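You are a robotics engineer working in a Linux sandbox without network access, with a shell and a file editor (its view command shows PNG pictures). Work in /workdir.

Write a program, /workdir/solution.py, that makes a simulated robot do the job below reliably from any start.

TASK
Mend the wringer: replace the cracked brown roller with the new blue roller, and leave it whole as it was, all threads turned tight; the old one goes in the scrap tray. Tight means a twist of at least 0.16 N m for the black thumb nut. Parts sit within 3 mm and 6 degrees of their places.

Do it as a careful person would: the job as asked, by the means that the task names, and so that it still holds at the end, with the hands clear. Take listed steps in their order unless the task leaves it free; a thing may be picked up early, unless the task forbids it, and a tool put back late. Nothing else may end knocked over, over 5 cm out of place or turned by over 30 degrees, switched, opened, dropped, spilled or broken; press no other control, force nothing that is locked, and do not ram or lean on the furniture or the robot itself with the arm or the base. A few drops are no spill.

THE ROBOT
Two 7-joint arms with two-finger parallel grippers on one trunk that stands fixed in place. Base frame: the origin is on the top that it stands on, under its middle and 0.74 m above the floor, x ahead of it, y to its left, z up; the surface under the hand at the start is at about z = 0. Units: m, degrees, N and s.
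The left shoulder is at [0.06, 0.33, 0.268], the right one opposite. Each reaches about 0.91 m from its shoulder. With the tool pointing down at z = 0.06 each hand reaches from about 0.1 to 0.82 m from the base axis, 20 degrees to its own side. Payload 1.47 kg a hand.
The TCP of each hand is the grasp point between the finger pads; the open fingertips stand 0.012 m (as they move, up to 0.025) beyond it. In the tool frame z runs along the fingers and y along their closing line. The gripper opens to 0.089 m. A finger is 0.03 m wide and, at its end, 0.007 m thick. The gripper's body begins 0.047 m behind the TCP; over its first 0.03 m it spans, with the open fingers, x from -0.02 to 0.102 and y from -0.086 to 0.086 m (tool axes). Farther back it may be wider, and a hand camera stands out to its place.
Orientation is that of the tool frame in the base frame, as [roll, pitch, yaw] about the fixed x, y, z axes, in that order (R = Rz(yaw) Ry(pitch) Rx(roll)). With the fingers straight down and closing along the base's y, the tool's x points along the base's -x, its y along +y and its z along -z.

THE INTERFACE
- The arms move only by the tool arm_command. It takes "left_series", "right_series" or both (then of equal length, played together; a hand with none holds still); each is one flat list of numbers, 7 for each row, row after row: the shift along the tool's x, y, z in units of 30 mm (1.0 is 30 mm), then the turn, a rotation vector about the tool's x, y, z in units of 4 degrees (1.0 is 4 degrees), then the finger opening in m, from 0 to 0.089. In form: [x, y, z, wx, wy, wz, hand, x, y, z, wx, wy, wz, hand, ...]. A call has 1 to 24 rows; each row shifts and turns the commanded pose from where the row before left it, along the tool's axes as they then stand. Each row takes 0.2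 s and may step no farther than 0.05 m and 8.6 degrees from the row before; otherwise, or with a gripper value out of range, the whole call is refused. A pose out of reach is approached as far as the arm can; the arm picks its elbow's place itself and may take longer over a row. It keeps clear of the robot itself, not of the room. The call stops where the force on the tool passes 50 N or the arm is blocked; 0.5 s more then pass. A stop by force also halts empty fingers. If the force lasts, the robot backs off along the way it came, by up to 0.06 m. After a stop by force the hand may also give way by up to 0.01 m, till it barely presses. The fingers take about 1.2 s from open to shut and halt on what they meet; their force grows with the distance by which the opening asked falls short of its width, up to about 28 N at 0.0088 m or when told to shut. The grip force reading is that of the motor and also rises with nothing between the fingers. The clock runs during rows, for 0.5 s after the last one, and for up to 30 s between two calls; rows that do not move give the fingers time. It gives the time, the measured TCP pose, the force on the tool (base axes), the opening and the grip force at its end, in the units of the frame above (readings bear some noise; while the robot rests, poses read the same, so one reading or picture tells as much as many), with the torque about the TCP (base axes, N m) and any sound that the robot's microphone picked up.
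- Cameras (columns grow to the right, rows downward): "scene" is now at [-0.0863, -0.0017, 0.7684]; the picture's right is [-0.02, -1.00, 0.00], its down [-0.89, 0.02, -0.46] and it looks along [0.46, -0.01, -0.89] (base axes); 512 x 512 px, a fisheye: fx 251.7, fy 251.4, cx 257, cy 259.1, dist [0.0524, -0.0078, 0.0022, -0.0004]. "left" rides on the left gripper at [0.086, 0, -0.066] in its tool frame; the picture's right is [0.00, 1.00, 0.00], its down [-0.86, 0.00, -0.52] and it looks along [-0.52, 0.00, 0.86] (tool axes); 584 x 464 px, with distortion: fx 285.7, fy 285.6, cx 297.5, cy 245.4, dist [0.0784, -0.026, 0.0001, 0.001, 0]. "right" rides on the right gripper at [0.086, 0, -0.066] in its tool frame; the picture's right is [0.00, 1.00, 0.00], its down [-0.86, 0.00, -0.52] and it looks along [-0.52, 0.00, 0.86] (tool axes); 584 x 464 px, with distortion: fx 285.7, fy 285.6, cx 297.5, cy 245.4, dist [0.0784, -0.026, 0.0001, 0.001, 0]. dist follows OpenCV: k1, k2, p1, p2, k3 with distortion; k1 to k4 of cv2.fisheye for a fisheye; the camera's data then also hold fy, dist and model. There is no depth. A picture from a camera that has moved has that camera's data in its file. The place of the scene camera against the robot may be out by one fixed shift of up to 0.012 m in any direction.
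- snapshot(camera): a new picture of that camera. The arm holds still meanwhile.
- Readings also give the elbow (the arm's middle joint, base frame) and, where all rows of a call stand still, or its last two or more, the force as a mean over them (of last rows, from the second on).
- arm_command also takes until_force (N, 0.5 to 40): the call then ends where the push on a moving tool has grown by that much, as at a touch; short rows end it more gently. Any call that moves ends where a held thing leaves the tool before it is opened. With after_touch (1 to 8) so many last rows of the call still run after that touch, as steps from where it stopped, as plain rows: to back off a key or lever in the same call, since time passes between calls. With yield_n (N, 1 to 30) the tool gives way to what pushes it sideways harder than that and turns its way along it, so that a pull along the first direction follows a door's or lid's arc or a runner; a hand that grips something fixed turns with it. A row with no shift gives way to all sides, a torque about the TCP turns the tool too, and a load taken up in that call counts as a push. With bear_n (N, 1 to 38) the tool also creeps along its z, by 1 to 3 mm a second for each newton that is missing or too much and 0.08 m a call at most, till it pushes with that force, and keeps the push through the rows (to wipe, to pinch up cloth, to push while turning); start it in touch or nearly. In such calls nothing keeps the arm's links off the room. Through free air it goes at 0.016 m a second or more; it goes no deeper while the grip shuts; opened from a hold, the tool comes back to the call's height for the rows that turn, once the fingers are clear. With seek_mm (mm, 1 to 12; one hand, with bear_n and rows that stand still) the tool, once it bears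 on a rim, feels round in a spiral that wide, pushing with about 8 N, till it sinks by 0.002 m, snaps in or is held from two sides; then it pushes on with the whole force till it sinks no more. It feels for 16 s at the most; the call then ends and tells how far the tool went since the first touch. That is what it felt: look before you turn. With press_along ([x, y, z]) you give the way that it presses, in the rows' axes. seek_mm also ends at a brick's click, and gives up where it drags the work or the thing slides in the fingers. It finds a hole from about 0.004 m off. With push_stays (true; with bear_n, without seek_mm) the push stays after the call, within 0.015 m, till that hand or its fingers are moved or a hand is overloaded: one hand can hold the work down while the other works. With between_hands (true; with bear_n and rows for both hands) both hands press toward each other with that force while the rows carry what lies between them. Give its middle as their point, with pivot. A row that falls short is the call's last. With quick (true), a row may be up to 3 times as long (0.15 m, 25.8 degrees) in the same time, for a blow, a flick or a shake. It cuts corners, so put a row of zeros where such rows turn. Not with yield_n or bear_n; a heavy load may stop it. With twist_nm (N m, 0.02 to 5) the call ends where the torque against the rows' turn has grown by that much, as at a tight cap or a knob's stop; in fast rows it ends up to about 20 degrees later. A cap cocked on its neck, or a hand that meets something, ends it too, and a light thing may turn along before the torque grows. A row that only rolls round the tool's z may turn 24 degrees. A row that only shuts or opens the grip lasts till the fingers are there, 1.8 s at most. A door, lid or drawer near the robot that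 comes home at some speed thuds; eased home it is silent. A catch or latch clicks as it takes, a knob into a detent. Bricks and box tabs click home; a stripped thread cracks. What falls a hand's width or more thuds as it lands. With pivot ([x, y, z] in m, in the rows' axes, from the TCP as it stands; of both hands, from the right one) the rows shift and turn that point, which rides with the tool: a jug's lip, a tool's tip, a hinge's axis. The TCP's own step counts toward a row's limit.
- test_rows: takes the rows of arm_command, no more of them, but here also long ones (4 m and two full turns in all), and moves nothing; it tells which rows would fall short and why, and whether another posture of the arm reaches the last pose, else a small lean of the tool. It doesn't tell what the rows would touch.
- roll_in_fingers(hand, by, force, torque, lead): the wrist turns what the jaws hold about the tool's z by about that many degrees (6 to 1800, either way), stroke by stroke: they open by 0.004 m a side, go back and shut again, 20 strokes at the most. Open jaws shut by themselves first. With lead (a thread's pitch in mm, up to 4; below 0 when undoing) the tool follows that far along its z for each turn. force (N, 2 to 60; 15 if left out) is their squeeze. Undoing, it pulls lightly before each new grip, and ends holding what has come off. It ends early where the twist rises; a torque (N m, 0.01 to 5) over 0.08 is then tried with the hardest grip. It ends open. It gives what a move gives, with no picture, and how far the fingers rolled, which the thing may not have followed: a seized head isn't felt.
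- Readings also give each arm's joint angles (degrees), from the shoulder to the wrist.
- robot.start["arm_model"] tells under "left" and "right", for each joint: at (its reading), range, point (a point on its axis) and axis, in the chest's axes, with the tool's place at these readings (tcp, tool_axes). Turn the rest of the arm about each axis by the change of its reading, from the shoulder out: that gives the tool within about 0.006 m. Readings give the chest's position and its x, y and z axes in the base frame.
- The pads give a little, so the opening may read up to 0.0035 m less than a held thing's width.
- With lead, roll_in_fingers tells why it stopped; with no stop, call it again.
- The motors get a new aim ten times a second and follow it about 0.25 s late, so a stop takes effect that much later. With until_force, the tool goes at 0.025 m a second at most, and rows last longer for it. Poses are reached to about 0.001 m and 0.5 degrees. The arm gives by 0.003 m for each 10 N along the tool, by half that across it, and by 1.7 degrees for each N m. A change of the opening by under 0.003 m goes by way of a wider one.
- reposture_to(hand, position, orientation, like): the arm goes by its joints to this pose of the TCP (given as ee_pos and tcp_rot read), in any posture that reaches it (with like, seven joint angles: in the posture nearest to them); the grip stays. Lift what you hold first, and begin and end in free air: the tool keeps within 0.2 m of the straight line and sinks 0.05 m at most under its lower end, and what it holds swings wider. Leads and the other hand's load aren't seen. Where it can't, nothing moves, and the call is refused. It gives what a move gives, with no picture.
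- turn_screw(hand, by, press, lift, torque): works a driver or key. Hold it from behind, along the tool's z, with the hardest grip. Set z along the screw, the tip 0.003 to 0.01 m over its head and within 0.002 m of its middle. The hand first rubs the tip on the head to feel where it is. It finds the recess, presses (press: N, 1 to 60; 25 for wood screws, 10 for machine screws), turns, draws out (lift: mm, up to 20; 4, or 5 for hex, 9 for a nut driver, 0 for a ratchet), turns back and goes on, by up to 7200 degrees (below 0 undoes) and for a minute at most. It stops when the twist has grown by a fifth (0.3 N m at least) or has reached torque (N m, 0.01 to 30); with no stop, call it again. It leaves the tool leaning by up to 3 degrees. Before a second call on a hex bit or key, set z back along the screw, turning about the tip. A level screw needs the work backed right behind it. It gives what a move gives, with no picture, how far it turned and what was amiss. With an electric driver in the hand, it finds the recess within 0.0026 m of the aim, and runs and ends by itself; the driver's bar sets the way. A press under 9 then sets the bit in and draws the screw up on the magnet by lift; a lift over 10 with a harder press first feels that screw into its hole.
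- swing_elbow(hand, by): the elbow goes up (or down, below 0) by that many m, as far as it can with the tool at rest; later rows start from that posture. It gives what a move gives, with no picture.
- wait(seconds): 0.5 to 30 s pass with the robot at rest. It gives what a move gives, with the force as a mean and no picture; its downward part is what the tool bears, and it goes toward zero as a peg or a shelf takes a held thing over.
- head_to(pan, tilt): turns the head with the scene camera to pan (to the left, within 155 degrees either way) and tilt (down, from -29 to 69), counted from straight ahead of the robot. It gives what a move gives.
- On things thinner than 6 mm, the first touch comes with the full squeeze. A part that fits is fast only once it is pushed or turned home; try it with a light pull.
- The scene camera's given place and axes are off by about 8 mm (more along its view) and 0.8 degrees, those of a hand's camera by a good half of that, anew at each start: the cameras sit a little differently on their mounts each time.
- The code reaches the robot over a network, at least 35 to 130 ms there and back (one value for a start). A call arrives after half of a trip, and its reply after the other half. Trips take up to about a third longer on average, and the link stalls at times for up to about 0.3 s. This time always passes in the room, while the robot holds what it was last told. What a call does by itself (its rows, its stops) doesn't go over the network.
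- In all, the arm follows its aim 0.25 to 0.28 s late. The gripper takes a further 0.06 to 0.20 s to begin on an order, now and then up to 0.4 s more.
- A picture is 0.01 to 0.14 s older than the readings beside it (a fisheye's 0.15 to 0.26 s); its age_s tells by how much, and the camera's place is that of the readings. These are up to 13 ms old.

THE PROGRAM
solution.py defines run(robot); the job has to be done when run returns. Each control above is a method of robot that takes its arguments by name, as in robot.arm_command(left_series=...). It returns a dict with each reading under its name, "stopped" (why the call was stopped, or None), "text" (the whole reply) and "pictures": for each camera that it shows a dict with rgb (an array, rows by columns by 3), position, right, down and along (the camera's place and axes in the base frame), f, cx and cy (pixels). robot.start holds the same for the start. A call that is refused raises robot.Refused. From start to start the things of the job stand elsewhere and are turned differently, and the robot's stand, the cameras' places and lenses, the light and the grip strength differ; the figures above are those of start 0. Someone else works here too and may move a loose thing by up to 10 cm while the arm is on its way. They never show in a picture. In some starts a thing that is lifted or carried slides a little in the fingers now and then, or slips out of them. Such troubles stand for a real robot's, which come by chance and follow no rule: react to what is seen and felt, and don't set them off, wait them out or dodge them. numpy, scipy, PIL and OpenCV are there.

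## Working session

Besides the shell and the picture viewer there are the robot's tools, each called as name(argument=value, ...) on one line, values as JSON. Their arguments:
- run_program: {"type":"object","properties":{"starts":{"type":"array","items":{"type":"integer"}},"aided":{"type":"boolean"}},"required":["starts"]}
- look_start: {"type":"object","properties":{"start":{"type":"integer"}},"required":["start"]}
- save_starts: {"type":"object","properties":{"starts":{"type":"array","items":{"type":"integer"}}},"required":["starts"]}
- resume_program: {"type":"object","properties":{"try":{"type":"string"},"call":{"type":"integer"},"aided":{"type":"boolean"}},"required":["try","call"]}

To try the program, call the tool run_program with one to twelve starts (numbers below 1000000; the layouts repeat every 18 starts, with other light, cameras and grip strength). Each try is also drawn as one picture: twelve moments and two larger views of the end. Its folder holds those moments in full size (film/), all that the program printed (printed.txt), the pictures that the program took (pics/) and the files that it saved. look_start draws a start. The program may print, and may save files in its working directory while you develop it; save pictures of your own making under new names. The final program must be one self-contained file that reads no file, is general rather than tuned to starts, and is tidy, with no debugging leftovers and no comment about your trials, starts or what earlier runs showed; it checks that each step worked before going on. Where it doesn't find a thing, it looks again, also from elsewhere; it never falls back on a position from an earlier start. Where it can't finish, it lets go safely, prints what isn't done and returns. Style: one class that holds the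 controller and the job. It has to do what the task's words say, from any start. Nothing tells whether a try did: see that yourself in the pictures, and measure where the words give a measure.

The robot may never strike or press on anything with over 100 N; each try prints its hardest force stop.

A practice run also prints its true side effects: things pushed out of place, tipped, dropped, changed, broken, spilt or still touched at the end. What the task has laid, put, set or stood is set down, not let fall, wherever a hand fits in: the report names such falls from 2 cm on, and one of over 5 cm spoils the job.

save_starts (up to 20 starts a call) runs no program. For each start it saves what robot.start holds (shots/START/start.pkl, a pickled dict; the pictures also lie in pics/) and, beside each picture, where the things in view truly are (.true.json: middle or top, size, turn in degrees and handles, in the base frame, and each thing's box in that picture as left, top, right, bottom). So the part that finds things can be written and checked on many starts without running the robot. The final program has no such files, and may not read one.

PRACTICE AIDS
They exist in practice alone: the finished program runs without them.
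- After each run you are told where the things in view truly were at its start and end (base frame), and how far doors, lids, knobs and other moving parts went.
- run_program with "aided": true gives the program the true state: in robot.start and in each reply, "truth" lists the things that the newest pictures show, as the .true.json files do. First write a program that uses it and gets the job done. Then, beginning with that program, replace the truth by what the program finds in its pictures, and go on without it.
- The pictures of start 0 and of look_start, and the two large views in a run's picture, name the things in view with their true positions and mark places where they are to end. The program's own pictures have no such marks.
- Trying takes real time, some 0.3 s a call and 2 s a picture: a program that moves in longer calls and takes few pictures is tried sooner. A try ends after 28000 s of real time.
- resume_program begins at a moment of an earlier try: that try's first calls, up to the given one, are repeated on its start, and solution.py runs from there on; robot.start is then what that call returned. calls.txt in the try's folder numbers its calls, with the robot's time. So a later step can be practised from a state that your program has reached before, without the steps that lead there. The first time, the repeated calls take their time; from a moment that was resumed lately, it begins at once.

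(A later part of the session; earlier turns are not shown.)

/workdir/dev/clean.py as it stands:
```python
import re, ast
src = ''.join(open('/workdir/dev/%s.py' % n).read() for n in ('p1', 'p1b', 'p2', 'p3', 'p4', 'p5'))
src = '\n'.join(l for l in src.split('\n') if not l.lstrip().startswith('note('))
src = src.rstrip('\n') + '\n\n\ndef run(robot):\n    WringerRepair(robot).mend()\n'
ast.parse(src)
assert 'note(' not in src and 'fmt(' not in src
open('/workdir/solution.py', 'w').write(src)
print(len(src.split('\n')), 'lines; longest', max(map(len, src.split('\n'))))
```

run_program(starts=[244,246,248,249,253,254,255,256,257,259,262,263], aided=true)

```text
start 244: the program ran to its end; ended at 1299 s after 668 calls; force stops 0; side effects: none; picture: runs/027_start244/film.png
truly, at the start (base frame, m): white geared roller middle [0.195, 0.32, 0.062], turned -90.0 degrees; blue roller middle [0.063, 0.631, 0.02], turned -57.0 degrees; pressure bar middle [0.194, 0.32, 0.176], turned -90.0 degrees; bronze bearing middle [0.195, 0.425, 0.129], turned -90.0 degrees; pressure spring middle [0.195, 0.425, 0.151], turned -90.0 degrees; black thumb nut middle [0.195, 0.47, 0.195], turned -90.0 degrees; black thumb nut middle [0.195, 0.17, 0.195], turned -90.0 degrees; cracked brown roller middle [0.195, 0.32, 0.102], turned -90.0 degrees; wringer scrap top [0.265, -0.03, 0.004], turned -90.0 degrees; scrap tray middle [0.265, -0.03, 0.015], turned -90.0 degrees
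truly, at the end (base frame, m): white geared roller middle [0.195, 0.32, 0.062], turned -90.0 degrees; blue roller middle [0.195, 0.32, 0.102], turned -90.0 degrees; pressure bar middle [0.195, 0.32, 0.176], turned -90.0 degrees; bronze bearing middle [0.195, 0.215, 0.129], turned -90.0 degrees; pressure spring middle [0.194, 0.215, 0.151], turned -90.0 degrees; black thumb nut middle [0.195, 0.47, 0.195], turned 12.0 degrees; black thumb nut middle [0.195, 0.17, 0.195], turned 39.0 degrees; cracked brown roller middle [0.265, -0.033, 0.024], turned -180.0 degrees; wringer scrap top [0.265, -0.03, 0.004], turned -90.0 degrees
done 1298.7

start 246: the program ran to its end; ended at 1513 s after 769 calls; force stops 0; side effects: none; picture: runs/027_start246/film.png
truly, at the start (base frame, m): white geared roller middle [0.195, 0.32, 0.062], turned -90.0 degrees; blue roller middle [0.058, 0.624, 0.02], turned 87.0 degrees; pressure bar middle [0.194, 0.32, 0.176], turned -90.0 degrees; bronze bearing middle [0.195, 0.425, 0.129], turned -90.0 degrees; pressure spring middle [0.195, 0.425, 0.151], turned -90.0 degrees; black thumb nut middle [0.195, 0.47, 0.195], turned -90.0 degrees; black thumb nut middle [0.195, 0.17, 0.195], turned -90.0 degrees; cracked brown roller middle [0.195, 0.32, 0.102], turned -90.0 degrees; wringer scrap top [0.265, -0.03, 0.004], turned -90.0 degrees; scrap tray middle [0.265, -0.03, 0.015], turned -90.0 degrees
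truly, at the end (base frame, m): white geared roller middle [0.195, 0.32, 0.062], turned -90.0 degrees; blue roller middle [0.196, 0.321, 0.102], turned -90.0 degrees; pressure bar middle [0.195, 0.319, 0.176], turned -90.0 degrees; bronze bearing middle [0.195, 0.215, 0.129], turned -90.0 degrees; pressure spring middle [0.195, 0.214, 0.151], turned -172.0 degrees; black thumb nut middle [0.195, 0.47, 0.195], turned 23.0 degrees; black thumb nut middle [0.195, 0.17, 0.195], turned -121.0 degrees; cracked brown roller middle [0.264, -0.031, 0.024], turned -180.0 degrees; wringer scrap top [0.265, -0.03, 0.004], turned -90.0 degrees; leaflet middle [0.481, 0.358, 0.133], turned -72.0 degrees
done 1513.4

start 248: the program ran to its end; ended at 1337 s after 688 calls; force stops 0; side effects: none; picture: runs/027_start248/film.png
truly, at the start (base frame, m): white geared roller middle [0.194, 0.32, 0.062], turned -90.0 degrees; blue roller middle [-0.002, 0.724, 0.02], turned 39.0 degrees; pressure bar middle [0.194, 0.32, 0.176], turned -90.0 degrees; bronze bearing middle [0.195, 0.425, 0.129], turned -90.0 degrees; pressure spring middle [0.195, 0.425, 0.151], turned -90.0 degrees; black thumb nut middle [0.195, 0.47, 0.195], turned -90.0 degrees; black thumb nut middle [0.195, 0.17, 0.195], turned -90.0 degrees; cracked brown roller middle [0.194, 0.32, 0.102], turned -90.0 degrees; wringer scrap top [0.265, -0.03, 0.004], turned -90.0 degrees; scrap tray middle [0.265, -0.03, 0.015], turned -90.0 degrees
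truly, at the end (base frame, m): white geared roller middle [0.195, 0.32, 0.062], turned -90.0 degrees; blue roller middle [0.195, 0.32, 0.102], turned -90.0 degrees; pressure bar middle [0.195, 0.32, 0.176], turned -90.0 degrees; bronze bearing middle [0.195, 0.215, 0.129], turned -90.0 degrees; pressure spring middle [0.196, 0.215, 0.151], turned -90.0 degrees; black thumb nut middle [0.195, 0.47, 0.195], turned 43.0 degrees; black thumb nut middle [0.195, 0.17, 0.195], turned 39.0 degrees; cracked brown roller middle [0.266, -0.031, 0.024], turned 180.0 degrees; wringer scrap top [0.265, -0.03, 0.004], turned -90.0 degrees
done 1337.0

start 249: the program ran to its end; ended at 1360 s after 684 calls; force stops 0; side effects: none; picture: runs/027_start249/film.png
truly, at the start (base frame, m): white geared roller middle [0.195, 0.32, 0.062], turned -90.0 degrees; blue roller middle [0.145, 0.53, 0.02], turned 163.0 degrees; pressure bar middle [0.194, 0.32, 0.176], turned -90.0 degrees; bronze bearing middle [0.195, 0.425, 0.129], turned -90.0 degrees; pressure spring middle [0.195, 0.425, 0.151], turned -90.0 degrees; black thumb nut middle [0.195, 0.47, 0.195], turned -90.0 degrees; black thumb nut middle [0.195, 0.17, 0.195], turned -90.0 degrees; cracked brown roller middle [0.195, 0.32, 0.102], turned -90.0 degrees; wringer scrap top [0.265, -0.03, 0.004], turned -90.0 degrees
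truly, at the end (base frame, m): white geared roller middle [0.195, 0.32, 0.062], turned -90.0 degrees; blue roller middle [0.195, 0.32, 0.102], turned 90.0 degrees; pressure bar middle [0.195, 0.32, 0.176], turned -90.0 degrees; bronze bearing middle [0.196, 0.215, 0.129], turned -90.0 degrees; pressure spring middle [0.196, 0.215, 0.151], turned -90.0 degrees; black thumb nut middle [0.195, 0.47, 0.195], turned 26.0 degrees; black thumb nut middle [0.195, 0.17, 0.195], turned 11.0 degrees; cracked brown roller middle [0.265, -0.031, 0.024], turned 180.0 degrees; wringer scrap top [0.265, -0.03, 0.004], turned -90.0 degrees; leaflet middle [0.488, 0.324, 0.133], turned -81.0 degrees
done 1360.3

start 253: the program ran to its end; ended at 1322 s after 681 calls; force stops 0; side effects: none; picture: runs/027_start253/film.png
truly, at the start (base frame, m): white geared roller middle [0.195, 0.32, 0.062], turned -90.0 degrees; blue roller middle [0.057, 0.507, 0.02], turned -67.0 degrees; pressure bar middle [0.194, 0.32, 0.176], turned -90.0 degrees; bronze bearing middle [0.195, 0.425, 0.129], turned -90.0 degrees; pressure spring middle [0.195, 0.425, 0.151], turned -90.0 degrees; black thumb nut middle [0.195, 0.47, 0.195], turned -90.0 degrees; black thumb nut middle [0.195, 0.17, 0.195], turned -90.0 degrees; cracked brown roller middle [0.195, 0.32, 0.102], turned -90.0 degrees; wringer scrap top [0.265, -0.03, 0.004], turned -90.0 degrees; scrap tray middle [0.265, -0.03, 0.015], turned -90.0 degrees
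truly, at the end (base frame, m): white geared roller middle [0.195, 0.32, 0.062], turned -90.0 degrees; blue roller middle [0.195, 0.319, 0.102], turned -90.0 degrees; pressure bar middle [0.195, 0.32, 0.176], turned -90.0 degrees; bronze bearing middle [0.195, 0.214, 0.129], turned -90.0 degrees; pressure spring middle [0.195, 0.214, 0.151], turned -90.0 degrees; black thumb nut middle [0.195, 0.47, 0.195], turned 41.0 degrees; black thumb nut middle [0.195, 0.17, 0.195], turned 40.0 degrees; cracked brown roller middle [0.267, -0.032, 0.024], turned -180.0 degrees; wringer scrap top [0.265, -0.03, 0.004], turned -90.0 degrees; leaflet middle [0.486, 0.383, 0.133], turned -69.0 degrees
done 1321.5

start 254: the program ran to its end; ended at 1418 s after 654 calls; force stops 0; side effects: none; picture: runs/027_start254/film.png
truly, at the start (base frame, m): white geared roller middle [0.294, 0.32, 0.062], turned -90.0 degrees; blue roller middle [0.077, 0.508, 0.02], turned 122.0 degrees; pressure bar middle [0.294, 0.32, 0.176], turned -90.0 degrees; black thumb nut middle [0.295, 0.47, 0.195], turned -90.0 degrees; black thumb nut middle [0.295, 0.17, 0.195], turned -90.0 degrees; cracked brown roller middle [0.294, 0.32, 0.102], turned -90.0 degrees; wringer scrap top [0.365, -0.03, 0.004], turned -90.0 degrees
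truly, at the end (base frame, m): white geared roller middle [0.294, 0.32, 0.062], turned -90.0 degrees; blue roller middle [0.295, 0.319, 0.102], turned -90.0 degrees; pressure bar middle [0.294, 0.32, 0.176], turned -90.0 degrees; bronze bearing middle [0.295, 0.425, 0.129], turned -90.0 degrees; bronze bearing middle [0.296, 0.214, 0.129], turned -90.0 degrees; pressure spring middle [0.296, 0.214, 0.151], turned -90.0 degrees; black thumb nut middle [0.295, 0.47, 0.195], turned 55.0 degrees; black thumb nut middle [0.295, 0.17, 0.195], turned 64.0 degrees; cracked brown roller middle [0.366, -0.029, 0.024], turned 180.0 degrees; wringer scrap top [0.365, -0.03, 0.004], turned -90.0 degrees
done 1418.3

start 255: the program ran to its end; ended at 1267 s after 569 calls; force stops 0; side effects: none; picture: runs/027_start255/film.png
truly, at the start (base frame, m): white geared roller middle [0.294, -0.03, 0.062], turned -90.0 degrees; blue roller middle [0.248, 0.195, 0.02], turned 175.0 degrees; pressure bar middle [0.294, -0.03, 0.176], turned -90.0 degrees; bronze bearing middle [0.295, 0.075, 0.129], turned -90.0 degrees; black thumb nut middle [0.295, 0.12, 0.195], turned -90.0 degrees; black thumb nut middle [0.295, -0.18, 0.195], turned -90.0 degrees; cracked brown roller middle [0.294, -0.03, 0.102], turned -90.0 degrees; wringer scrap top [0.365, -0.38, 0.004], turned -90.0 degrees; leaflet middle [0.637, -0.028, 0.133], turned -105.0 degrees
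truly, at the end (base frame, m): white geared roller middle [0.294, -0.03, 0.062], turned -90.0 degrees; blue roller middle [0.295, -0.03, 0.102], turned -90.0 degrees; pressure bar middle [0.295, -0.029, 0.176], turned -90.0 degrees; black thumb nut middle [0.295, 0.12, 0.195], turned 12.0 degrees; black thumb nut middle [0.295, -0.18, 0.195], turned 26.0 degrees; cracked brown roller middle [0.364, -0.379, 0.024], turned 0.0 degrees; wringer scrap top [0.365, -0.38, 0.004], turned -90.0 degrees; scrap tray middle [0.365, -0.38, 0.015], turned -90.0 degrees
done 1266.6

start 256: the program ran to its end; ended at 1295 s after 630 calls; force stops 0; side effects: none; picture: runs/027_start256/film.png
truly, at the start (base frame, m): white geared roller middle [0.244, 0.02, 0.062], turned -90.0 degrees; blue roller middle [0.257, 0.21, 0.02], turned -179.0 degrees; pressure bar middle [0.244, 0.02, 0.176], turned -90.0 degrees; black thumb nut middle [0.245, 0.17, 0.195], turned -90.0 degrees; black thumb nut middle [0.245, -0.13, 0.195], turned -90.0 degrees; cracked brown roller middle [0.244, 0.02, 0.102], turned -90.0 degrees; wringer scrap top [0.315, -0.33, 0.004], turned -90.0 degrees; leaflet middle [0.642, -0.02, 0.133], turned -83.0 degrees
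truly, at the end (base frame, m): white geared roller middle [0.244, 0.02, 0.062], turned -90.0 degrees; blue roller middle [0.246, 0.02, 0.102], turned -90.0 degrees; pressure bar middle [0.245, 0.021, 0.176], turned -90.0 degrees; black thumb nut middle [0.245, 0.17, 0.195], turned 57.0 degrees; black thumb nut middle [0.245, -0.13, 0.195], turned -5.0 degrees; cracked brown roller middle [0.314, -0.331, 0.024], turned 180.0 degrees; wringer scrap top [0.315, -0.33, 0.004], turned -90.0 degrees
done 1294.7

start 257: the program ran to its end; ended at 1392 s after 682 calls; force stops 0; side effects: none; picture: runs/027_start257/film.png
truly, at the start (base frame, m): white geared roller middle [0.294, 0.02, 0.062], turned -90.0 degrees; blue roller middle [0.12, 0.221, 0.02], turned -4.0 degrees; pressure bar middle [0.294, 0.02, 0.176], turned -90.0 degrees; bronze bearing middle [0.295, 0.125, 0.129], turned -90.0 degrees; black thumb nut middle [0.295, 0.17, 0.195], turned -90.0 degrees; black thumb nut middle [0.295, -0.13, 0.195], turned -90.0 degrees; cracked brown roller middle [0.294, 0.02, 0.102], turned -90.0 degrees; wringer scrap top [0.365, -0.33, 0.004], turned -90.0 degrees; leaflet middle [0.569, -0.018, 0.133], turned -97.0 degrees
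truly, at the end (base frame, m): white geared roller middle [0.294, 0.02, 0.062], turned -90.0 degrees; blue roller middle [0.296, 0.02, 0.102], turned 90.0 degrees; pressure bar middle [0.295, 0.02, 0.176], turned -90.0 degrees; bronze bearing middle [0.295, 0.125, 0.129], turned -90.0 degrees; bronze bearing middle [0.295, -0.085, 0.129], turned 91.0 degrees; black thumb nut middle [0.295, 0.17, 0.195], turned 65.0 degrees; black thumb nut middle [0.295, -0.13, 0.195], turned 160.0 degrees; cracked brown roller middle [0.365, -0.329, 0.024], turned 180.0 degrees; wringer scrap top [0.365, -0.33, 0.004], turned -90.0 degrees
done 1392.0

start 259: the program ran to its end; ended at 1284 s after 578 calls; force stops 0; side effects: none; picture: runs/027_start259/film.png
truly, at the start (base frame, m): white geared roller middle [0.244, 0.07, 0.062], turned -90.0 degrees; blue roller middle [0.426, 0.204, 0.02], turned -72.0 degrees; pressure bar middle [0.244, 0.07, 0.176], turned -90.0 degrees; bronze bearing middle [0.245, 0.175, 0.129], turned -90.0 degrees; black thumb nut middle [0.245, 0.22, 0.195], turned -90.0 degrees; black thumb nut middle [0.245, -0.08, 0.195], turned -90.0 degrees; cracked brown roller middle [0.244, 0.07, 0.102], turned -90.0 degrees; wringer scrap top [0.315, -0.28, 0.004], turned -90.0 degrees; scrap tray middle [0.315, -0.28, 0.015], turned -90.0 degrees; leaflet middle [0.634, 0.011, 0.133], turned -97.0 degrees
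truly, at the end (base frame, m): white geared roller middle [0.244, 0.07, 0.062], turned -90.0 degrees; blue roller middle [0.245, 0.07, 0.102], turned -90.0 degrees; pressure bar middle [0.246, 0.071, 0.176], turned -90.0 degrees; black thumb nut middle [0.245, 0.22, 0.195], turned 15.0 degrees; black thumb nut middle [0.245, -0.08, 0.195], turned 20.0 degrees; cracked brown roller middle [0.317, -0.28, 0.024], turned -180.0 degrees; wringer scrap top [0.315, -0.28, 0.004], turned -90.0 degrees
done 1283.5

start 262: the program ran to its end; ended at 1362 s after 684 calls; force stops 0; side effects: none; picture: runs/027_start262/film.png
truly, at the start (base frame, m): white geared roller middle [0.195, 0.32, 0.062], turned -90.0 degrees; pressure bar middle [0.194, 0.32, 0.176], turned -90.0 degrees; black thumb nut middle [0.195, 0.47, 0.195], turned -90.0 degrees; black thumb nut middle [0.195, 0.17, 0.195], turned -90.0 degrees; cracked brown roller middle [0.195, 0.32, 0.102], turned -90.0 degrees; wringer scrap top [0.265, -0.03, 0.004], turned -90.0 degrees; leaflet middle [0.57, 0.275, 0.133], turned -85.0 degrees; scrap tray middle [0.265, -0.03, 0.015], turned -90.0 degrees
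truly, at the end (base frame, m): white geared roller middle [0.195, 0.32, 0.062], turned -90.0 degrees; blue roller middle [0.196, 0.32, 0.102], turned -90.0 degrees; pressure bar middle [0.194, 0.319, 0.176], turned -90.0 degrees; bronze bearing middle [0.195, 0.214, 0.129], turned -90.0 degrees; pressure spring middle [0.194, 0.215, 0.151], turned -90.0 degrees; black thumb nut middle [0.195, 0.47, 0.195], turned -127.0 degrees; black thumb nut middle [0.195, 0.17, 0.195], turned 39.0 degrees; cracked brown roller middle [0.262, -0.03, 0.024], turned -180.0 degrees; wringer scrap top [0.265, -0.03, 0.004], turned -90.0 degrees
done 1362.2

start 263: the program ran to its end; ended at 1279 s after 576 calls; force stops 0; side effects: none; picture: runs/027_start263/film.png
truly, at the start (base frame, m): white geared roller middle [0.294, 0.22, 0.062], turned -90.0 degrees; blue roller middle [0.206, 0.481, 0.02], turned 136.0 degrees; pressure bar middle [0.294, 0.22, 0.176], turned -90.0 degrees; black thumb nut middle [0.295, 0.37, 0.195], turned -90.0 degrees; black thumb nut middle [0.295, 0.07, 0.195], turned -90.0 degrees; cracked brown roller middle [0.294, 0.22, 0.102], turned -90.0 degrees; wringer scrap top [0.365, -0.13, 0.004], turned -90.0 degrees
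truly, at the end (base frame, m): white geared roller middle [0.294, 0.22, 0.062], turned -90.0 degrees; blue roller middle [0.295, 0.22, 0.102], turned 90.0 degrees; pressure bar middle [0.295, 0.22, 0.176], turned -90.0 degrees; bronze bearing middle [0.296, 0.325, 0.129], turned -90.0 degrees; bronze bearing middle [0.295, 0.115, 0.129], turned -90.0 degrees; pressure spring middle [0.295, 0.114, 0.151], turned -92.0 degrees; black thumb nut middle [0.295, 0.37, 0.195], turned 41.0 degrees; black thumb nut middle [0.295, 0.07, 0.195], turned 5.0 degrees; cracked brown roller middle [0.367, -0.129, 0.024], turned 0.0 degrees; wringer scrap top [0.365, -0.13, 0.004], turned -90.0 degrees
done 1278.9
```

```bash
cd /workdir; for d in runs/027_*; do echo "== $d $(head -2 $d/printed.txt|cut -c1-60)"; grep -E "^# (DROPPED|missed|caught|search|Trace|crowded|rake)|REFUSED|blocked" $d/log.txt|cut -c1-110; done; ls runs/027_start244 runs/027_start244/film
```

```text
== runs/027_start244 done 1298.7
# caught True 0.04
== runs/027_start246 done 1513.4
# DROPPED far bearing ([207.4, 214.7, 176.0], 180.0) 0.0181
== runs/027_start248 done 1337.0
== runs/027_start249 done 1360.3
# caught True 0.04
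== runs/027_start253 done 1321.5
== runs/027_start254 done 1418.3
# missed new roller None 0.056
# missed new roller None 0.0563
# missed far nut None 0.0165
== runs/027_start255 done 1266.6
== runs/027_start256 done 1294.7
# caught True -0.08
== runs/027_start257 done 1392.0
# caught False -0.39
# caught True 0.0
# caught True 0.05
# caught True -0.01
# caught True -0.02
== runs/027_start259 done 1283.5
== runs/027_start262 done 1362.2
== runs/027_start263 done 1278.9
runs/027_start244:
calls.txt
film
film.png
log.txt
pics
printed.txt
snaps.pkl
solution.py
start.pkl

runs/027_start244/film:
00_0s.png
01_31s.png
02_93s.png
03_138s.png
04_227s.png
05_314s.png
06_488s.png
07_677s.png
08_839s.png
09_983s.png
10_1210s.png
11_1299s.png
```

```bash
cd /workdir && grep -E "^#" runs/027_start246/log.txt | grep -A22 DROPPED | cut -c1-200; echo; grep -E "^# missed" -B6 -A1 runs/027_start254/log.txt | cut -c1-230; echo; grep -E "^# (caught|fit in|askew|plan)" runs/027_start257/log.txt | cut -c1-160
```

```text
# DROPPED far bearing ([207.4, 214.7, 176.0], 180.0) 0.0181
# set down far spring 4.1 True
# confirm far bearing ([194.4, 214.4, 108.0], -89.8) 0.63 0.9 0.2
# plan far bearing left True ([206.7, 214.9, 141.7], 180.0) [-0.53  0.   -0.85] ([370.0, 178.3, 33.7], 90.0) [ 0.    0.53 -0.85]
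# set down far bearing 0.5 True
# plan near bearing left True ([206.8, 424.9, 141.7], 180.0) [-0.53  0.   -0.85] ([-39.9, 715.8, 33.7], -150.0) [-0.46 -0.26 -0.85]
# set down near bearing 0.4 True
# match tray ([251.0, -30.4, 0.0], 177.0) 0.74
# recognise tray ([251.0, -30.4, 0.0], 177.0) [('tray', ([263.4, -29.6, 0.0], -0.1), (0.69), (0.97))]
# plan old roller left True ([202.1, 319.9, 116.4], 90.0) [-0.44  0.   -0.9 ] ([263.4, -29.6, 40.0], -0.1) [-0. -0. -1.]
# set down old roller 0.2 True
# match tray ([251.4, -33.6, 0.0], 0.0) 0.52
# recognise tray ([251.4, -33.6, 0.0], 0.0) [('tray', ([263.7, -29.5, 0.0], -0.1), (0.7), (0.79))]
# recognise old roller ([263.9, -29.9, 4.0], -0.1) [('old roller', ([264.3, -31.2, 4.0], 0.2), (0.94), (0.82))]
# in tray [[-0.117, -0.002, 0.004], [0.119, -0.001, 0.004]]
# match new roller ([59.0, 623.6, 0.0], 87.0) 0.9
# recognise new roller ([59.0, 623.6, 0.0], 87.0) [('new roller', ([58.3, 624.2, 0.0], 87.5), (0.94), (0.87))]
# plan new roller left True ([58.3, 624.2, 36.0], 87.5) [ 0. -0. -1.] ([202.1, 319.9, 116.4], -90.0) [-0.44  0.   -0.9 ]
# confirm new roller ([58.4, 623.6, 0.0], 87.5) 0.79 0.6 0.1
# fit in new roller [0. 0.] 1.2 [-0.6  0.7]
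# confirm new roller ([195.2, 320.4, 82.0], -89.4) 0.6 0.5 0.6
# match near bearing ([-50.7, 709.1, 0.0], 0.0) 1.47
# recognise near bearing ([-50.7, 709.1, 0.0], 0.0) [('bearing', ([-49.5, 709.2, 0.0], -59.3), (0.87), (0.71)), ('edgewise bearing', ([-49.3, 709.6, 0.0], -60.1), (0.39), (0.52))]

# confirm new roller ([77.0, 508.1, 0.0], 122.4) 0.93 0.4 0.1
 582.2 l close_in<attempt<transfer [0.069, 0.5212, 0.0816] [-180.0, -0.2, 122.2] F [0.2, -0.1, -1.1] T [0.01, -0.01, -0.02] w 0.056 0.0 [-102, -53, 23, 181, 23, 52, 20]  
 583.0 l settle<close_in<attempt [0.069, 0.5212, 0.0816] [-180.0, -0.2, 122.2] F [0.6, -1.2, 0.6] T [0.03, 0.04, 0.01] w 0.056 0.2 [-102, -53, 23, 181, 23, 52, 20]  
 583.8 l settle<close_in<attempt [0.069, 0.5212, 0.0816] [-180.0, -0.2, 122.2] F [0.3, -0.3, 0.5] T [0.01, 0.02, 0.01] w 0.056 0.0 [-102, -53, 23, 181, 23, 52, 20]  
 584.5 l settle<close_in<attempt [0.069, 0.5212, 0.0816] [-180.0, -0.2, 122.2] F [0.8, 0.6, -0.9] T [0.0, 0.02, -0.01] w 0.056 0.1 [-102, -53, 23, 181, 23, 52, 20]  
 585.3 l settle<close_in<attempt [0.069, 0.5212, 0.0816] [-180.0, -0.2, 122.2] F [-0.5, -0.2, 0.4] T [-0.03, 0.01, 0.0] w 0.056 0.0 [-102, -53, 23, 181, 23, 52, 20]  
# missed new roller None 0.056
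 586.1 l grip<let_go<close_in [0.069, 0.5212, 0.0816] [-180.0, -0.2, 122.2] F [0.3, -0.8, -0.6] T [0.01, 0.0, -0.03] w 0.056 0.0 [-102, -53, 23, 181, 23, 52, 20]  
--
 639.4 l settle<close_in<attempt [0.0688, 0.5205, 0.0825] [-180.0, 0.0, -57.6] F [0.2, 0.1, 0.7] T [0.0, -0.02, 0.0] w 0.0563 0.0 [-101, -53, 22, 181, 22, 52, -159]  
 640.4 l close_in<attempt<transfer [0.0697, 0.5196, 0.0816] [180.0, 0.0, -57.7] F [-1.1, 0.8, 1.4] T [0.04, -0.03, 0.01] w 0.0563 0.1 [-102, -54, 23, 181, 24, 52, -160]  
 641.1 l settle<close_in<attempt [0.0697, 0.5197, 0.0816] [180.0, 0.0, -57.7] F [0.2, 0.5, -1.6] T [0.0, 0.01, -0.03] w 0.0563 0.0 [-102, -54, 23, 181, 24, 52, -160]  
 641.9 l settle<close_in<attempt [0.0697, 0.5196, 0.0816] [180.0, 0.0, -57.7] F [0.2, -0.1, 0.0] T [-0.01, 0.02, -0.01] w 0.0563 0.0 [-102, -54, 23, 181, 24, 52, -160]  
 642.7 l settle<close_in<attempt [0.0697, 0.5196, 0.0816] [180.0, 0.0, -57.7] F [-0.4, 0.2, 0.3] T [0.01, 0.02, 0.0] w 0.0563 0.1 [-102, -54, 23, 181, 24, 52, -160]  
 643.5 l settle<close_in<attempt [0.0697, 0.5196, 0.0816] [180.0, 0.0, -57.7] F [0.7, -1.4, 0.2] T [0.02, -0.01, -0.03] w 0.0563 0.1 [-102, -54, 23, 181, 24, 52, -160]  
# missed new roller None 0.0563
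 644.2 l grip<let_go<close_in [0.0697, 0.5196, 0.0816] [180.0, 0.0, -57.7] F [-0.7, 0.1, 1.1] T [-0.01, 0.01, 0.0] w 0.0563 0.1 [-102, -54, 23, 181, 24, 52, -160]  
--
  snap 82 left look<close_in<attempt<transfer
  true [('umb nut', [0.43, 0.17, 0.009], 61.0, 0), (' roller', [0.295, 0.319, 0.102], -90.0, 1)]
# confirm far nut ([430.4, 170.0, 0.0], 115.7) 0.98 0.5 0.0
1204.6 l close_in<attempt<transfer [0.4314, 0.1707, 0.0285] [-179.9, -0.2, -19.4] F [0.2, -0.6, 0.3] T [0.0, 0.0, -0.01] w 0.0464 0.1 [23, 10, 0, 143, 0, 26, 4]  
1205.4 l settle<close_in<attempt [0.4303, 0.1706, 0.0267] [-179.9, -0.2, -19.4] F [0.6, -0.5, -0.1] T [0.02, -0.03, -0.01] w 0.0464 0.1 [23, 11, 0, 143, 0, 26, 4]  
1206.8 l grip<squeeze<close_in [0.4302, 0.1706, 0.0267] [-179.9, -0.2, -19.4] F [0.0, 0.4, 0.2] T [0.0, 0.01, 0.04] w 0.0165 0.1 [23, 11, 0, 143, 0, 26, 4]  
# missed far nut None 0.0165
1207.9 l grip<let_go<close_in [0.4302, 0.1706, 0.0267] [-179.9, -0.2, -19.4] F [-0.6, -0.2, -0.4] T [0.02, 0.03, -0.03] w 0.0463 0.0 [23, 11, 0, 143, 0, 26, 4]  

# plan bar left True ([294.9, 20.0, 200.5], -90.0) [-0.  0. -1.] ([170.0, -30.0, 34.5], -90.0) [-0.  0. -1.]
# plan far bearing left True ([306.6, -85.0, 141.7], 180.0) [-0.53  0.   -0.85] ([410.0, -38.3, 33.7], -90.0) [-0.   -0.53 -0.85]
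# plan near bearing left True ([306.6, 125.0, 141.7], 180.0) [-0.53  0.   -0.85] ([410.0, 141.7, 33.7], -90.0) [-0.   -0.53 -0.85]
# plan old roller left True ([294.9, 20.0, 118.0], -90.0) [-0.  0. -1.] ([365.3, -326.3, 39.8], 180.0) [-0.   -0.14 -0.99]
# plan new roller left True ([122.4, 217.7, 34.8], 179.9) [-0.24  0.28 -0.93] ([294.9, 24.1, 117.4], -90.0) [-0.   -0.26 -0.97]
# fit in new roller [0. 0.] 12.3 [-0.5 -0.3]
# caught False -0.39
# fit in new roller [0.0012 0.    ] 26.9 [-0.2 -0.9]
# fit in new roller [-0.0012  0.    ] -0.3 [0.5 0.5]
# plan near bearing left True ([408.9, 143.0, 33.7], -88.1) [ 0.02 -0.53 -0.85] ([306.6, 125.0, 141.7], 180.0) [-0.53  0.   -0.85]
# askew near bearing 0
# fit in near bearing [0. 0.] 0.6 [0.3 0.4]
# plan far bearing left True ([411.8, -37.8, 33.7], -90.9) [-0.01 -0.53 -0.85] ([283.3, -85.0, 141.7], -0.0) [ 0.53 -0.   -0.85]
# askew far bearing 4
# caught True 0.0
# fit in far bearing [0. 0.] 17.9 [-0.1 -1.2]
# askew far bearing 4
# caught True 0.05
# fit in far bearing [0.0012 0.    ] 17.8 [ 0.2 -1.3]
# askew far bearing 5
# caught True -0.01
# fit in far bearing [-0.0012  0.    ] 17.3 [-0.7 -0.7]
# askew far bearing 5
# caught True -0.02
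# fit in far bearing [0.     0.0009] 18.0 [ 0.8 -1.4]
# askew far bearing 4
# fit in far bearing [ 0.     -0.0009] 1.3 [ 0.3 -0.5]
# plan bar left True ([170.2, -28.5, 34.5], -90.1) [-0.  0. -1.] ([294.9, 20.0, 200.5], -90.0) [-0.  0. -1.]
# fit in bar [0. 0.] 20.0 [ 1.  -0.1]
# fit in bar [0.0012 0.    ] -0.5 [-0.2 -0.9]
# plan near nut left True ([410.5, 209.3, 26.9], -48.9) [-0. -0. -1.] ([295.0, 170.0, 222.4], -45.0) [-0. -0. -1.]
# fit in near nut [0. 0.] -0.7 [-0.1 -0.1]
# plan far nut left True ([408.6, 29.8, 26.9], -92.9) [-0.  0. -1.] ([294.9, -130.0, 222.4], -75.0) [-0. -0. -1.]
# fit in far nut [0. 0.] -1.2 [-0.1  0. ]
```

```bash
cd /workdir && rm -rf dev_old6 && mkdir dev_old6 && cp dev/p*.py dev_old6/ && python3 dev/clean.py && python3 -m pyflakes solution.py 2>&1 | head; grep -n "open(\|truth\|__import__\|print(" solution.py
```

```text
1561 lines; longest 137
python3.13: No module named pyflakes
1555:            print(f'Stopped, as {trouble}. Not done:', ', '.join(f'{verb} the {name}' for verb, _, name in to_do))
```

run_program(starts=[306,307,308,309,310,311,312,313,314,315,316,317])

```text
start 306: the program ran to its end; ended at 1310 s after 626 calls; force stops 0; side effects: none; picture: runs/028_start306/film.png
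truly, at the start (base frame, m): white geared roller middle [0.294, -0.03, 0.062], turned -90.0 degrees; blue roller middle [0.194, 0.176, 0.02], turned 169.0 degrees; pressure bar middle [0.294, -0.03, 0.176], turned -90.0 degrees; black thumb nut middle [0.295, 0.12, 0.195], turned -90.0 degrees; black thumb nut middle [0.295, -0.18, 0.195], turned -90.0 degrees; cracked brown roller middle [0.294, -0.03, 0.102], turned -90.0 degrees; wringer scrap top [0.365, -0.38, 0.004], turned -90.0 degrees
truly, at the end (base frame, m): white geared roller middle [0.294, -0.03, 0.062], turned -90.0 degrees; blue roller middle [0.295, -0.03, 0.102], turned -90.0 degrees; pressure bar middle [0.295, -0.031, 0.176], turned -90.0 degrees; black thumb nut middle [0.295, 0.12, 0.195], turned 12.0 degrees; black thumb nut middle [0.295, -0.18, 0.195], turned 36.0 degrees; cracked brown roller middle [0.366, -0.381, 0.024], turned 0.0 degrees; wringer scrap top [0.365, -0.38, 0.004], turned -90.0 degrees; scrap tray middle [0.365, -0.38, 0.015], turned -90.0 degrees

start 307: the program ran to its end; ended at 1597 s after 789 calls; force stops 0; side effects: none; picture: runs/028_start307/film.png
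truly, at the start (base frame, m): white geared roller middle [0.195, 0.32, 0.062], turned -90.0 degrees; blue roller middle [0.057, 0.507, 0.02], turned -67.0 degrees; pressure bar middle [0.194, 0.32, 0.176], turned -90.0 degrees; black thumb nut middle [0.195, 0.47, 0.195], turned -90.0 degrees; black thumb nut middle [0.195, 0.17, 0.195], turned -90.0 degrees; cracked brown roller middle [0.195, 0.32, 0.102], turned -90.0 degrees; wringer scrap top [0.265, -0.03, 0.004], turned -90.0 degrees; scrap tray middle [0.265, -0.03, 0.015], turned -90.0 degrees; leaflet middle [0.486, 0.383, 0.133], turned -69.0 degrees
truly, at the end (base frame, m): white geared roller middle [0.195, 0.32, 0.062], turned -90.0 degrees; blue roller middle [0.195, 0.321, 0.102], turned -90.0 degrees; pressure bar middle [0.195, 0.319, 0.176], turned -90.0 degrees; bronze bearing middle [0.195, 0.214, 0.129], turned -90.0 degrees; pressure spring middle [0.194, 0.214, 0.151], turned -90.0 degrees; black thumb nut middle [0.195, 0.47, 0.195], turned 42.0 degrees; black thumb nut middle [0.195, 0.17, 0.195], turned 54.0 degrees; cracked brown roller middle [0.266, -0.031, 0.024], turned -180.0 degrees; wringer scrap top [0.265, -0.03, 0.004], turned -90.0 degrees; leaflet middle [0.486, 0.383, 0.133], turned -69.0 degrees

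start 308: the program ran to its end; ended at 1233 s after 578 calls; force stops 0; side effects: none; picture: runs/028_start308/film.png
truly, at the start (base frame, m): white geared roller middle [0.294, 0.32, 0.062], turned -90.0 degrees; blue roller middle [0.077, 0.508, 0.02], turned 122.0 degrees; pressure bar middle [0.294, 0.32, 0.176], turned -90.0 degrees; black thumb nut middle [0.295, 0.47, 0.195], turned -90.0 degrees; black thumb nut middle [0.295, 0.17, 0.195], turned -90.0 degrees; cracked brown roller middle [0.294, 0.32, 0.102], turned -90.0 degrees; wringer scrap top [0.365, -0.03, 0.004], turned -90.0 degrees
truly, at the end (base frame, m): white geared roller middle [0.294, 0.32, 0.062], turned -90.0 degrees; blue roller middle [0.295, 0.32, 0.102], turned -90.0 degrees; pressure bar middle [0.296, 0.319, 0.176], turned -90.0 degrees; bronze bearing middle [0.295, 0.425, 0.129], turned -90.0 degrees; bronze bearing middle [0.294, 0.214, 0.129], turned -90.0 degrees; pressure spring middle [0.294, 0.215, 0.151], turned -90.0 degrees; black thumb nut middle [0.295, 0.47, 0.195], turned 39.0 degrees; black thumb nut middle [0.295, 0.17, 0.195], turned 52.0 degrees; cracked brown roller middle [0.366, -0.029, 0.024], turned 180.0 degrees; wringer scrap top [0.365, -0.03, 0.004], turned -90.0 degrees

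start 309: the program ran to its end; ended at 1310 s after 615 calls; force stops 0; side effects: none; picture: runs/028_start309/film.png
truly, at the start (base frame, m): white geared roller middle [0.294, -0.03, 0.062], turned -90.0 degrees; blue roller middle [0.248, 0.195, 0.02], turned 175.0 degrees; pressure bar middle [0.294, -0.03, 0.176], turned -90.0 degrees; bronze bearing middle [0.295, 0.075, 0.129], turned -90.0 degrees; bronze bearing middle [0.295, -0.135, 0.129], turned -90.0 degrees; black thumb nut middle [0.295, 0.12, 0.195], turned -90.0 degrees; black thumb nut middle [0.295, -0.18, 0.195], turned -90.0 degrees; cracked brown roller middle [0.294, -0.03, 0.102], turned -90.0 degrees; wringer scrap top [0.365, -0.38, 0.004], turned -90.0 degrees; leaflet middle [0.637, -0.028, 0.133], turned -105.0 degrees; scrap tray middle [0.365, -0.38, 0.015], turned -90.0 degrees
truly, at the end (base frame, m): white geared roller middle [0.294, -0.03, 0.062], turned -90.0 degrees; blue roller middle [0.294, -0.03, 0.102], turned -90.0 degrees; pressure bar middle [0.295, -0.031, 0.176], turned -90.0 degrees; black thumb nut middle [0.295, 0.12, 0.195], turned 9.0 degrees; black thumb nut middle [0.295, -0.18, 0.195], turned 30.0 degrees; cracked brown roller middle [0.363, -0.38, 0.024], turned 1.0 degrees; wringer scrap top [0.365, -0.38, 0.004], turned -90.0 degrees; scrap tray middle [0.365, -0.38, 0.015], turned -90.0 degrees

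start 310: the program ran to its end; ended at 2340 s after 991 calls; force stops 0; side effects: none; picture: runs/028_start310/film.png
truly, at the start (base frame, m): white geared roller middle [0.244, 0.02, 0.062], turned -90.0 degrees; blue roller middle [0.257, 0.21, 0.02], turned -179.0 degrees; pressure bar middle [0.244, 0.02, 0.176], turned -90.0 degrees; black thumb nut middle [0.245, 0.17, 0.195], turned -90.0 degrees; black thumb nut middle [0.245, -0.13, 0.195], turned -90.0 degrees; cracked brown roller middle [0.244, 0.02, 0.102], turned -90.0 degrees; wringer scrap top [0.315, -0.33, 0.004], turned -90.0 degrees; leaflet middle [0.642, -0.02, 0.133], turned -83.0 degrees
truly, at the end (base frame, m): white geared roller middle [0.245, 0.02, 0.062], turned -90.0 degrees; blue roller middle [0.245, 0.02, 0.102], turned -90.0 degrees; pressure bar middle [0.452, -0.03, 0.01], turned -90.0 degrees; bronze bearing middle [0.246, 0.125, 0.129], turned -90.0 degrees; pressure spring middle [0.247, 0.125, 0.151], turned -90.0 degrees; bronze bearing middle [0.246, -0.085, 0.129], turned -90.0 degrees; pressure spring middle [0.42, -0.125, 0.026], turned 35.0 degrees; black thumb nut middle [0.371, 0.11, 0.009], turned 59.0 degrees; black thumb nut middle [0.42, -0.132, 0.009], turned 71.0 degrees; cracked brown roller middle [0.315, -0.329, 0.024], turned 180.0 degrees; wringer scrap top [0.315, -0.33, 0.004], turned -90.0 degrees
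Stopped, as the far spring is not to be found. Not done: put in the far bearing, put in the bar, screw on the near nut, screw on the far nut, check the old roller

start 311: the program ran to its end; ended at 1345 s after 614 calls; force stops 0; side effects: none; picture: runs/028_start311/film.png
truly, at the start (base frame, m): white geared roller middle [0.294, 0.02, 0.062], turned -90.0 degrees; blue roller middle [0.12, 0.221, 0.02], turned -4.0 degrees; pressure bar middle [0.294, 0.02, 0.176], turned -90.0 degrees; black thumb nut middle [0.295, 0.17, 0.195], turned -90.0 degrees; black thumb nut middle [0.295, -0.13, 0.195], turned -90.0 degrees; cracked brown roller middle [0.294, 0.02, 0.102], turned -90.0 degrees; wringer scrap top [0.365, -0.33, 0.004], turned -90.0 degrees; leaflet middle [0.569, -0.018, 0.133], turned -97.0 degrees
truly, at the end (base frame, m): white geared roller middle [0.295, 0.02, 0.062], turned -90.0 degrees; blue roller middle [0.296, 0.02, 0.102], turned 90.0 degrees; pressure bar middle [0.295, 0.02, 0.176], turned -90.0 degrees; bronze bearing middle [0.294, -0.085, 0.129], turned 90.0 degrees; black thumb nut middle [0.295, 0.17, 0.195], turned 65.0 degrees; black thumb nut middle [0.295, -0.13, 0.195], turned 162.0 degrees; cracked brown roller middle [0.364, -0.33, 0.024], turned 0.0 degrees; wringer scrap top [0.365, -0.33, 0.004], turned -90.0 degrees

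start 312: the program ran to its end; ended at 1323 s after 642 calls; force stops 0; side effects: none; picture: runs/028_start312/film.png
truly, at the start (base frame, m): white geared roller middle [0.294, 0.02, 0.062], turned -90.0 degrees; blue roller middle [0.162, 0.163, 0.02], turned -105.0 degrees; pressure bar middle [0.294, 0.02, 0.176], turned -90.0 degrees; black thumb nut middle [0.295, 0.17, 0.195], turned -90.0 degrees; black thumb nut middle [0.295, -0.13, 0.195], turned -90.0 degrees; cracked brown roller middle [0.294, 0.02, 0.102], turned -90.0 degrees; wringer scrap top [0.365, -0.33, 0.004], turned -90.0 degrees; leaflet middle [0.648, -0.002, 0.133], turned -89.0 degrees
truly, at the end (base frame, m): white geared roller middle [0.295, 0.02, 0.062], turned -90.0 degrees; blue roller middle [0.294, 0.02, 0.102], turned -90.0 degrees; pressure bar middle [0.294, 0.02, 0.176], turned -90.0 degrees; bronze bearing middle [0.295, -0.085, 0.129], turned 90.0 degrees; black thumb nut middle [0.295, 0.17, 0.195], turned 26.0 degrees; black thumb nut middle [0.295, -0.13, 0.195], turned 56.0 degrees; cracked brown roller middle [0.363, -0.328, 0.024], turned 180.0 degrees; wringer scrap top [0.365, -0.33, 0.004], turned -90.0 degrees

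start 313: the program ran to its end; ended at 1295 s after 600 calls; force stops 0; side effects: none; picture: runs/028_start313/film.png
truly, at the start (base frame, m): white geared roller middle [0.244, 0.07, 0.062], turned -90.0 degrees; blue roller middle [0.426, 0.204, 0.02], turned -72.0 degrees; pressure bar middle [0.244, 0.07, 0.176], turned -90.0 degrees; black thumb nut middle [0.245, 0.22, 0.195], turned -90.0 degrees; black thumb nut middle [0.245, -0.08, 0.195], turned -90.0 degrees; cracked brown roller middle [0.244, 0.07, 0.102], turned -90.0 degrees; wringer scrap top [0.315, -0.28, 0.004], turned -90.0 degrees
truly, at the end (base frame, m): white geared roller middle [0.244, 0.07, 0.062], turned -90.0 degrees; blue roller middle [0.246, 0.07, 0.102], turned -90.0 degrees; pressure bar middle [0.245, 0.07, 0.176], turned -90.0 degrees; black thumb nut middle [0.245, 0.22, 0.195], turned 42.0 degrees; black thumb nut middle [0.245, -0.08, 0.195], turned 10.0 degrees; cracked brown roller middle [0.316, -0.279, 0.024], turned 180.0 degrees; wringer scrap top [0.315, -0.28, 0.004], turned -90.0 degrees

start 314: the program ran to its end; ended at 1355 s after 671 calls; force stops 0; side effects: none; picture: runs/028_start314/film.png
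truly, at the start (base frame, m): white geared roller middle [0.294, 0.32, 0.062], turned -90.0 degrees; blue roller middle [0.113, 0.499, 0.02], turned -48.0 degrees; pressure bar middle [0.294, 0.32, 0.176], turned -90.0 degrees; black thumb nut middle [0.295, 0.47, 0.195], turned -90.0 degrees; black thumb nut middle [0.295, 0.17, 0.195], turned -90.0 degrees; cracked brown roller middle [0.294, 0.32, 0.102], turned -90.0 degrees; wringer scrap top [0.365, -0.03, 0.004], turned -90.0 degrees
truly, at the end (base frame, m): white geared roller middle [0.294, 0.32, 0.062], turned -90.0 degrees; blue roller middle [0.295, 0.32, 0.102], turned 90.0 degrees; pressure bar middle [0.295, 0.321, 0.176], turned -90.0 degrees; bronze bearing middle [0.296, 0.425, 0.129], turned -90.0 degrees; bronze bearing middle [0.295, 0.215, 0.129], turned -90.0 degrees; pressure spring middle [0.296, 0.215, 0.151], turned -90.0 degrees; black thumb nut middle [0.295, 0.47, 0.195], turned 28.0 degrees; black thumb nut middle [0.295, 0.17, 0.195], turned 56.0 degrees; cracked brown roller middle [0.365, -0.027, 0.024], turned 180.0 degrees; wringer scrap top [0.365, -0.03, 0.004], turned -90.0 degrees

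start 315: the program ran to its end; ended at 1227 s after 559 calls; force stops 0; side effects: none; picture: runs/028_start315/film.png
truly, at the start (base frame, m): white geared roller middle [0.294, 0.32, 0.062], turned -90.0 degrees; pressure bar middle [0.294, 0.32, 0.176], turned -90.0 degrees; bronze bearing middle [0.295, 0.425, 0.129], turned -90.0 degrees; bronze bearing middle [0.295, 0.215, 0.129], turned -90.0 degrees; black thumb nut middle [0.295, 0.47, 0.195], turned -90.0 degrees; black thumb nut middle [0.295, 0.17, 0.195], turned -90.0 degrees; cracked brown roller middle [0.294, 0.32, 0.102], turned -90.0 degrees; wringer scrap top [0.365, -0.03, 0.004], turned -90.0 degrees
truly, at the end (base frame, m): white geared roller middle [0.295, 0.32, 0.062], turned -90.0 degrees; blue roller middle [0.295, 0.32, 0.102], turned -90.0 degrees; pressure bar middle [0.295, 0.319, 0.176], turned -90.0 degrees; bronze bearing middle [0.296, 0.425, 0.129], turned -90.0 degrees; bronze bearing middle [0.296, 0.215, 0.129], turned -90.0 degrees; pressure spring middle [0.296, 0.215, 0.151], turned -90.0 degrees; black thumb nut middle [0.295, 0.47, 0.195], turned 40.0 degrees; black thumb nut middle [0.295, 0.17, 0.195], turned 54.0 degrees; cracked brown roller middle [0.365, -0.029, 0.024], turned 180.0 degrees; wringer scrap top [0.365, -0.03, 0.004], turned -90.0 degrees

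start 316: the program ran to its end; ended at 1348 s after 738 calls; force stops 0; side effects: none; picture: runs/028_start316/film.png
truly, at the start (base frame, m): white geared roller middle [0.195, 0.32, 0.062], turned -90.0 degrees; blue roller middle [0.063, 0.631, 0.02], turned -57.0 degrees; pressure bar middle [0.194, 0.32, 0.176], turned -90.0 degrees; bronze bearing middle [0.195, 0.425, 0.129], turned -90.0 degrees; pressure spring middle [0.195, 0.425, 0.151], turned -90.0 degrees; black thumb nut middle [0.195, 0.47, 0.195], turned -90.0 degrees; black thumb nut middle [0.195, 0.17, 0.195], turned -90.0 degrees; cracked brown roller middle [0.195, 0.32, 0.102], turned -90.0 degrees; wringer scrap top [0.265, -0.03, 0.004], turned -90.0 degrees; scrap tray middle [0.265, -0.03, 0.015], turned -90.0 degrees; leaflet middle [0.57, 0.275, 0.133], turned -85.0 degrees
truly, at the end (base frame, m): white geared roller middle [0.195, 0.32, 0.062], turned -90.0 degrees; blue roller middle [0.196, 0.319, 0.102], turned -90.0 degrees; pressure bar middle [0.195, 0.32, 0.176], turned -90.0 degrees; bronze bearing middle [0.195, 0.214, 0.129], turned -90.0 degrees; pressure spring middle [0.195, 0.215, 0.151], turned -90.0 degrees; black thumb nut middle [0.195, 0.47, 0.195], turned 12.0 degrees; black thumb nut middle [0.195, 0.17, 0.195], turned -3.0 degrees; cracked brown roller middle [0.262, -0.031, 0.024], turned 180.0 degrees; wringer scrap top [0.265, -0.03, 0.004], turned -90.0 degrees

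start 317: the program ran to its end; ended at 1291 s after 577 calls; force stops 0; side effects: none; picture: runs/028_start317/film.png
truly, at the start (base frame, m): white geared roller middle [0.294, 0.22, 0.062], turned -90.0 degrees; blue roller middle [0.206, 0.481, 0.02], turned 136.0 degrees; pressure bar middle [0.294, 0.22, 0.176], turned -90.0 degrees; bronze bearing middle [0.295, 0.325, 0.129], turned -90.0 degrees; bronze bearing middle [0.295, 0.115, 0.129], turned -90.0 degrees; black thumb nut middle [0.295, 0.37, 0.195], turned -90.0 degrees; black thumb nut middle [0.295, 0.07, 0.195], turned -90.0 degrees; cracked brown roller middle [0.294, 0.22, 0.102], turned -90.0 degrees; wringer scrap top [0.365, -0.13, 0.004], turned -90.0 degrees
truly, at the end (base frame, m): white geared roller middle [0.295, 0.22, 0.062], turned -90.0 degrees; blue roller middle [0.295, 0.219, 0.102], turned 90.0 degrees; pressure bar middle [0.295, 0.221, 0.176], turned -90.0 degrees; bronze bearing middle [0.294, 0.114, 0.129], turned -90.0 degrees; pressure spring middle [0.294, 0.114, 0.151], turned -90.0 degrees; black thumb nut middle [0.295, 0.37, 0.195], turned 35.0 degrees; black thumb nut middle [0.295, 0.07, 0.195], turned -5.0 degrees; cracked brown roller middle [0.364, -0.129, 0.024], turned 0.0 degrees; wringer scrap top [0.365, -0.13, 0.004], turned -90.0 degrees
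```

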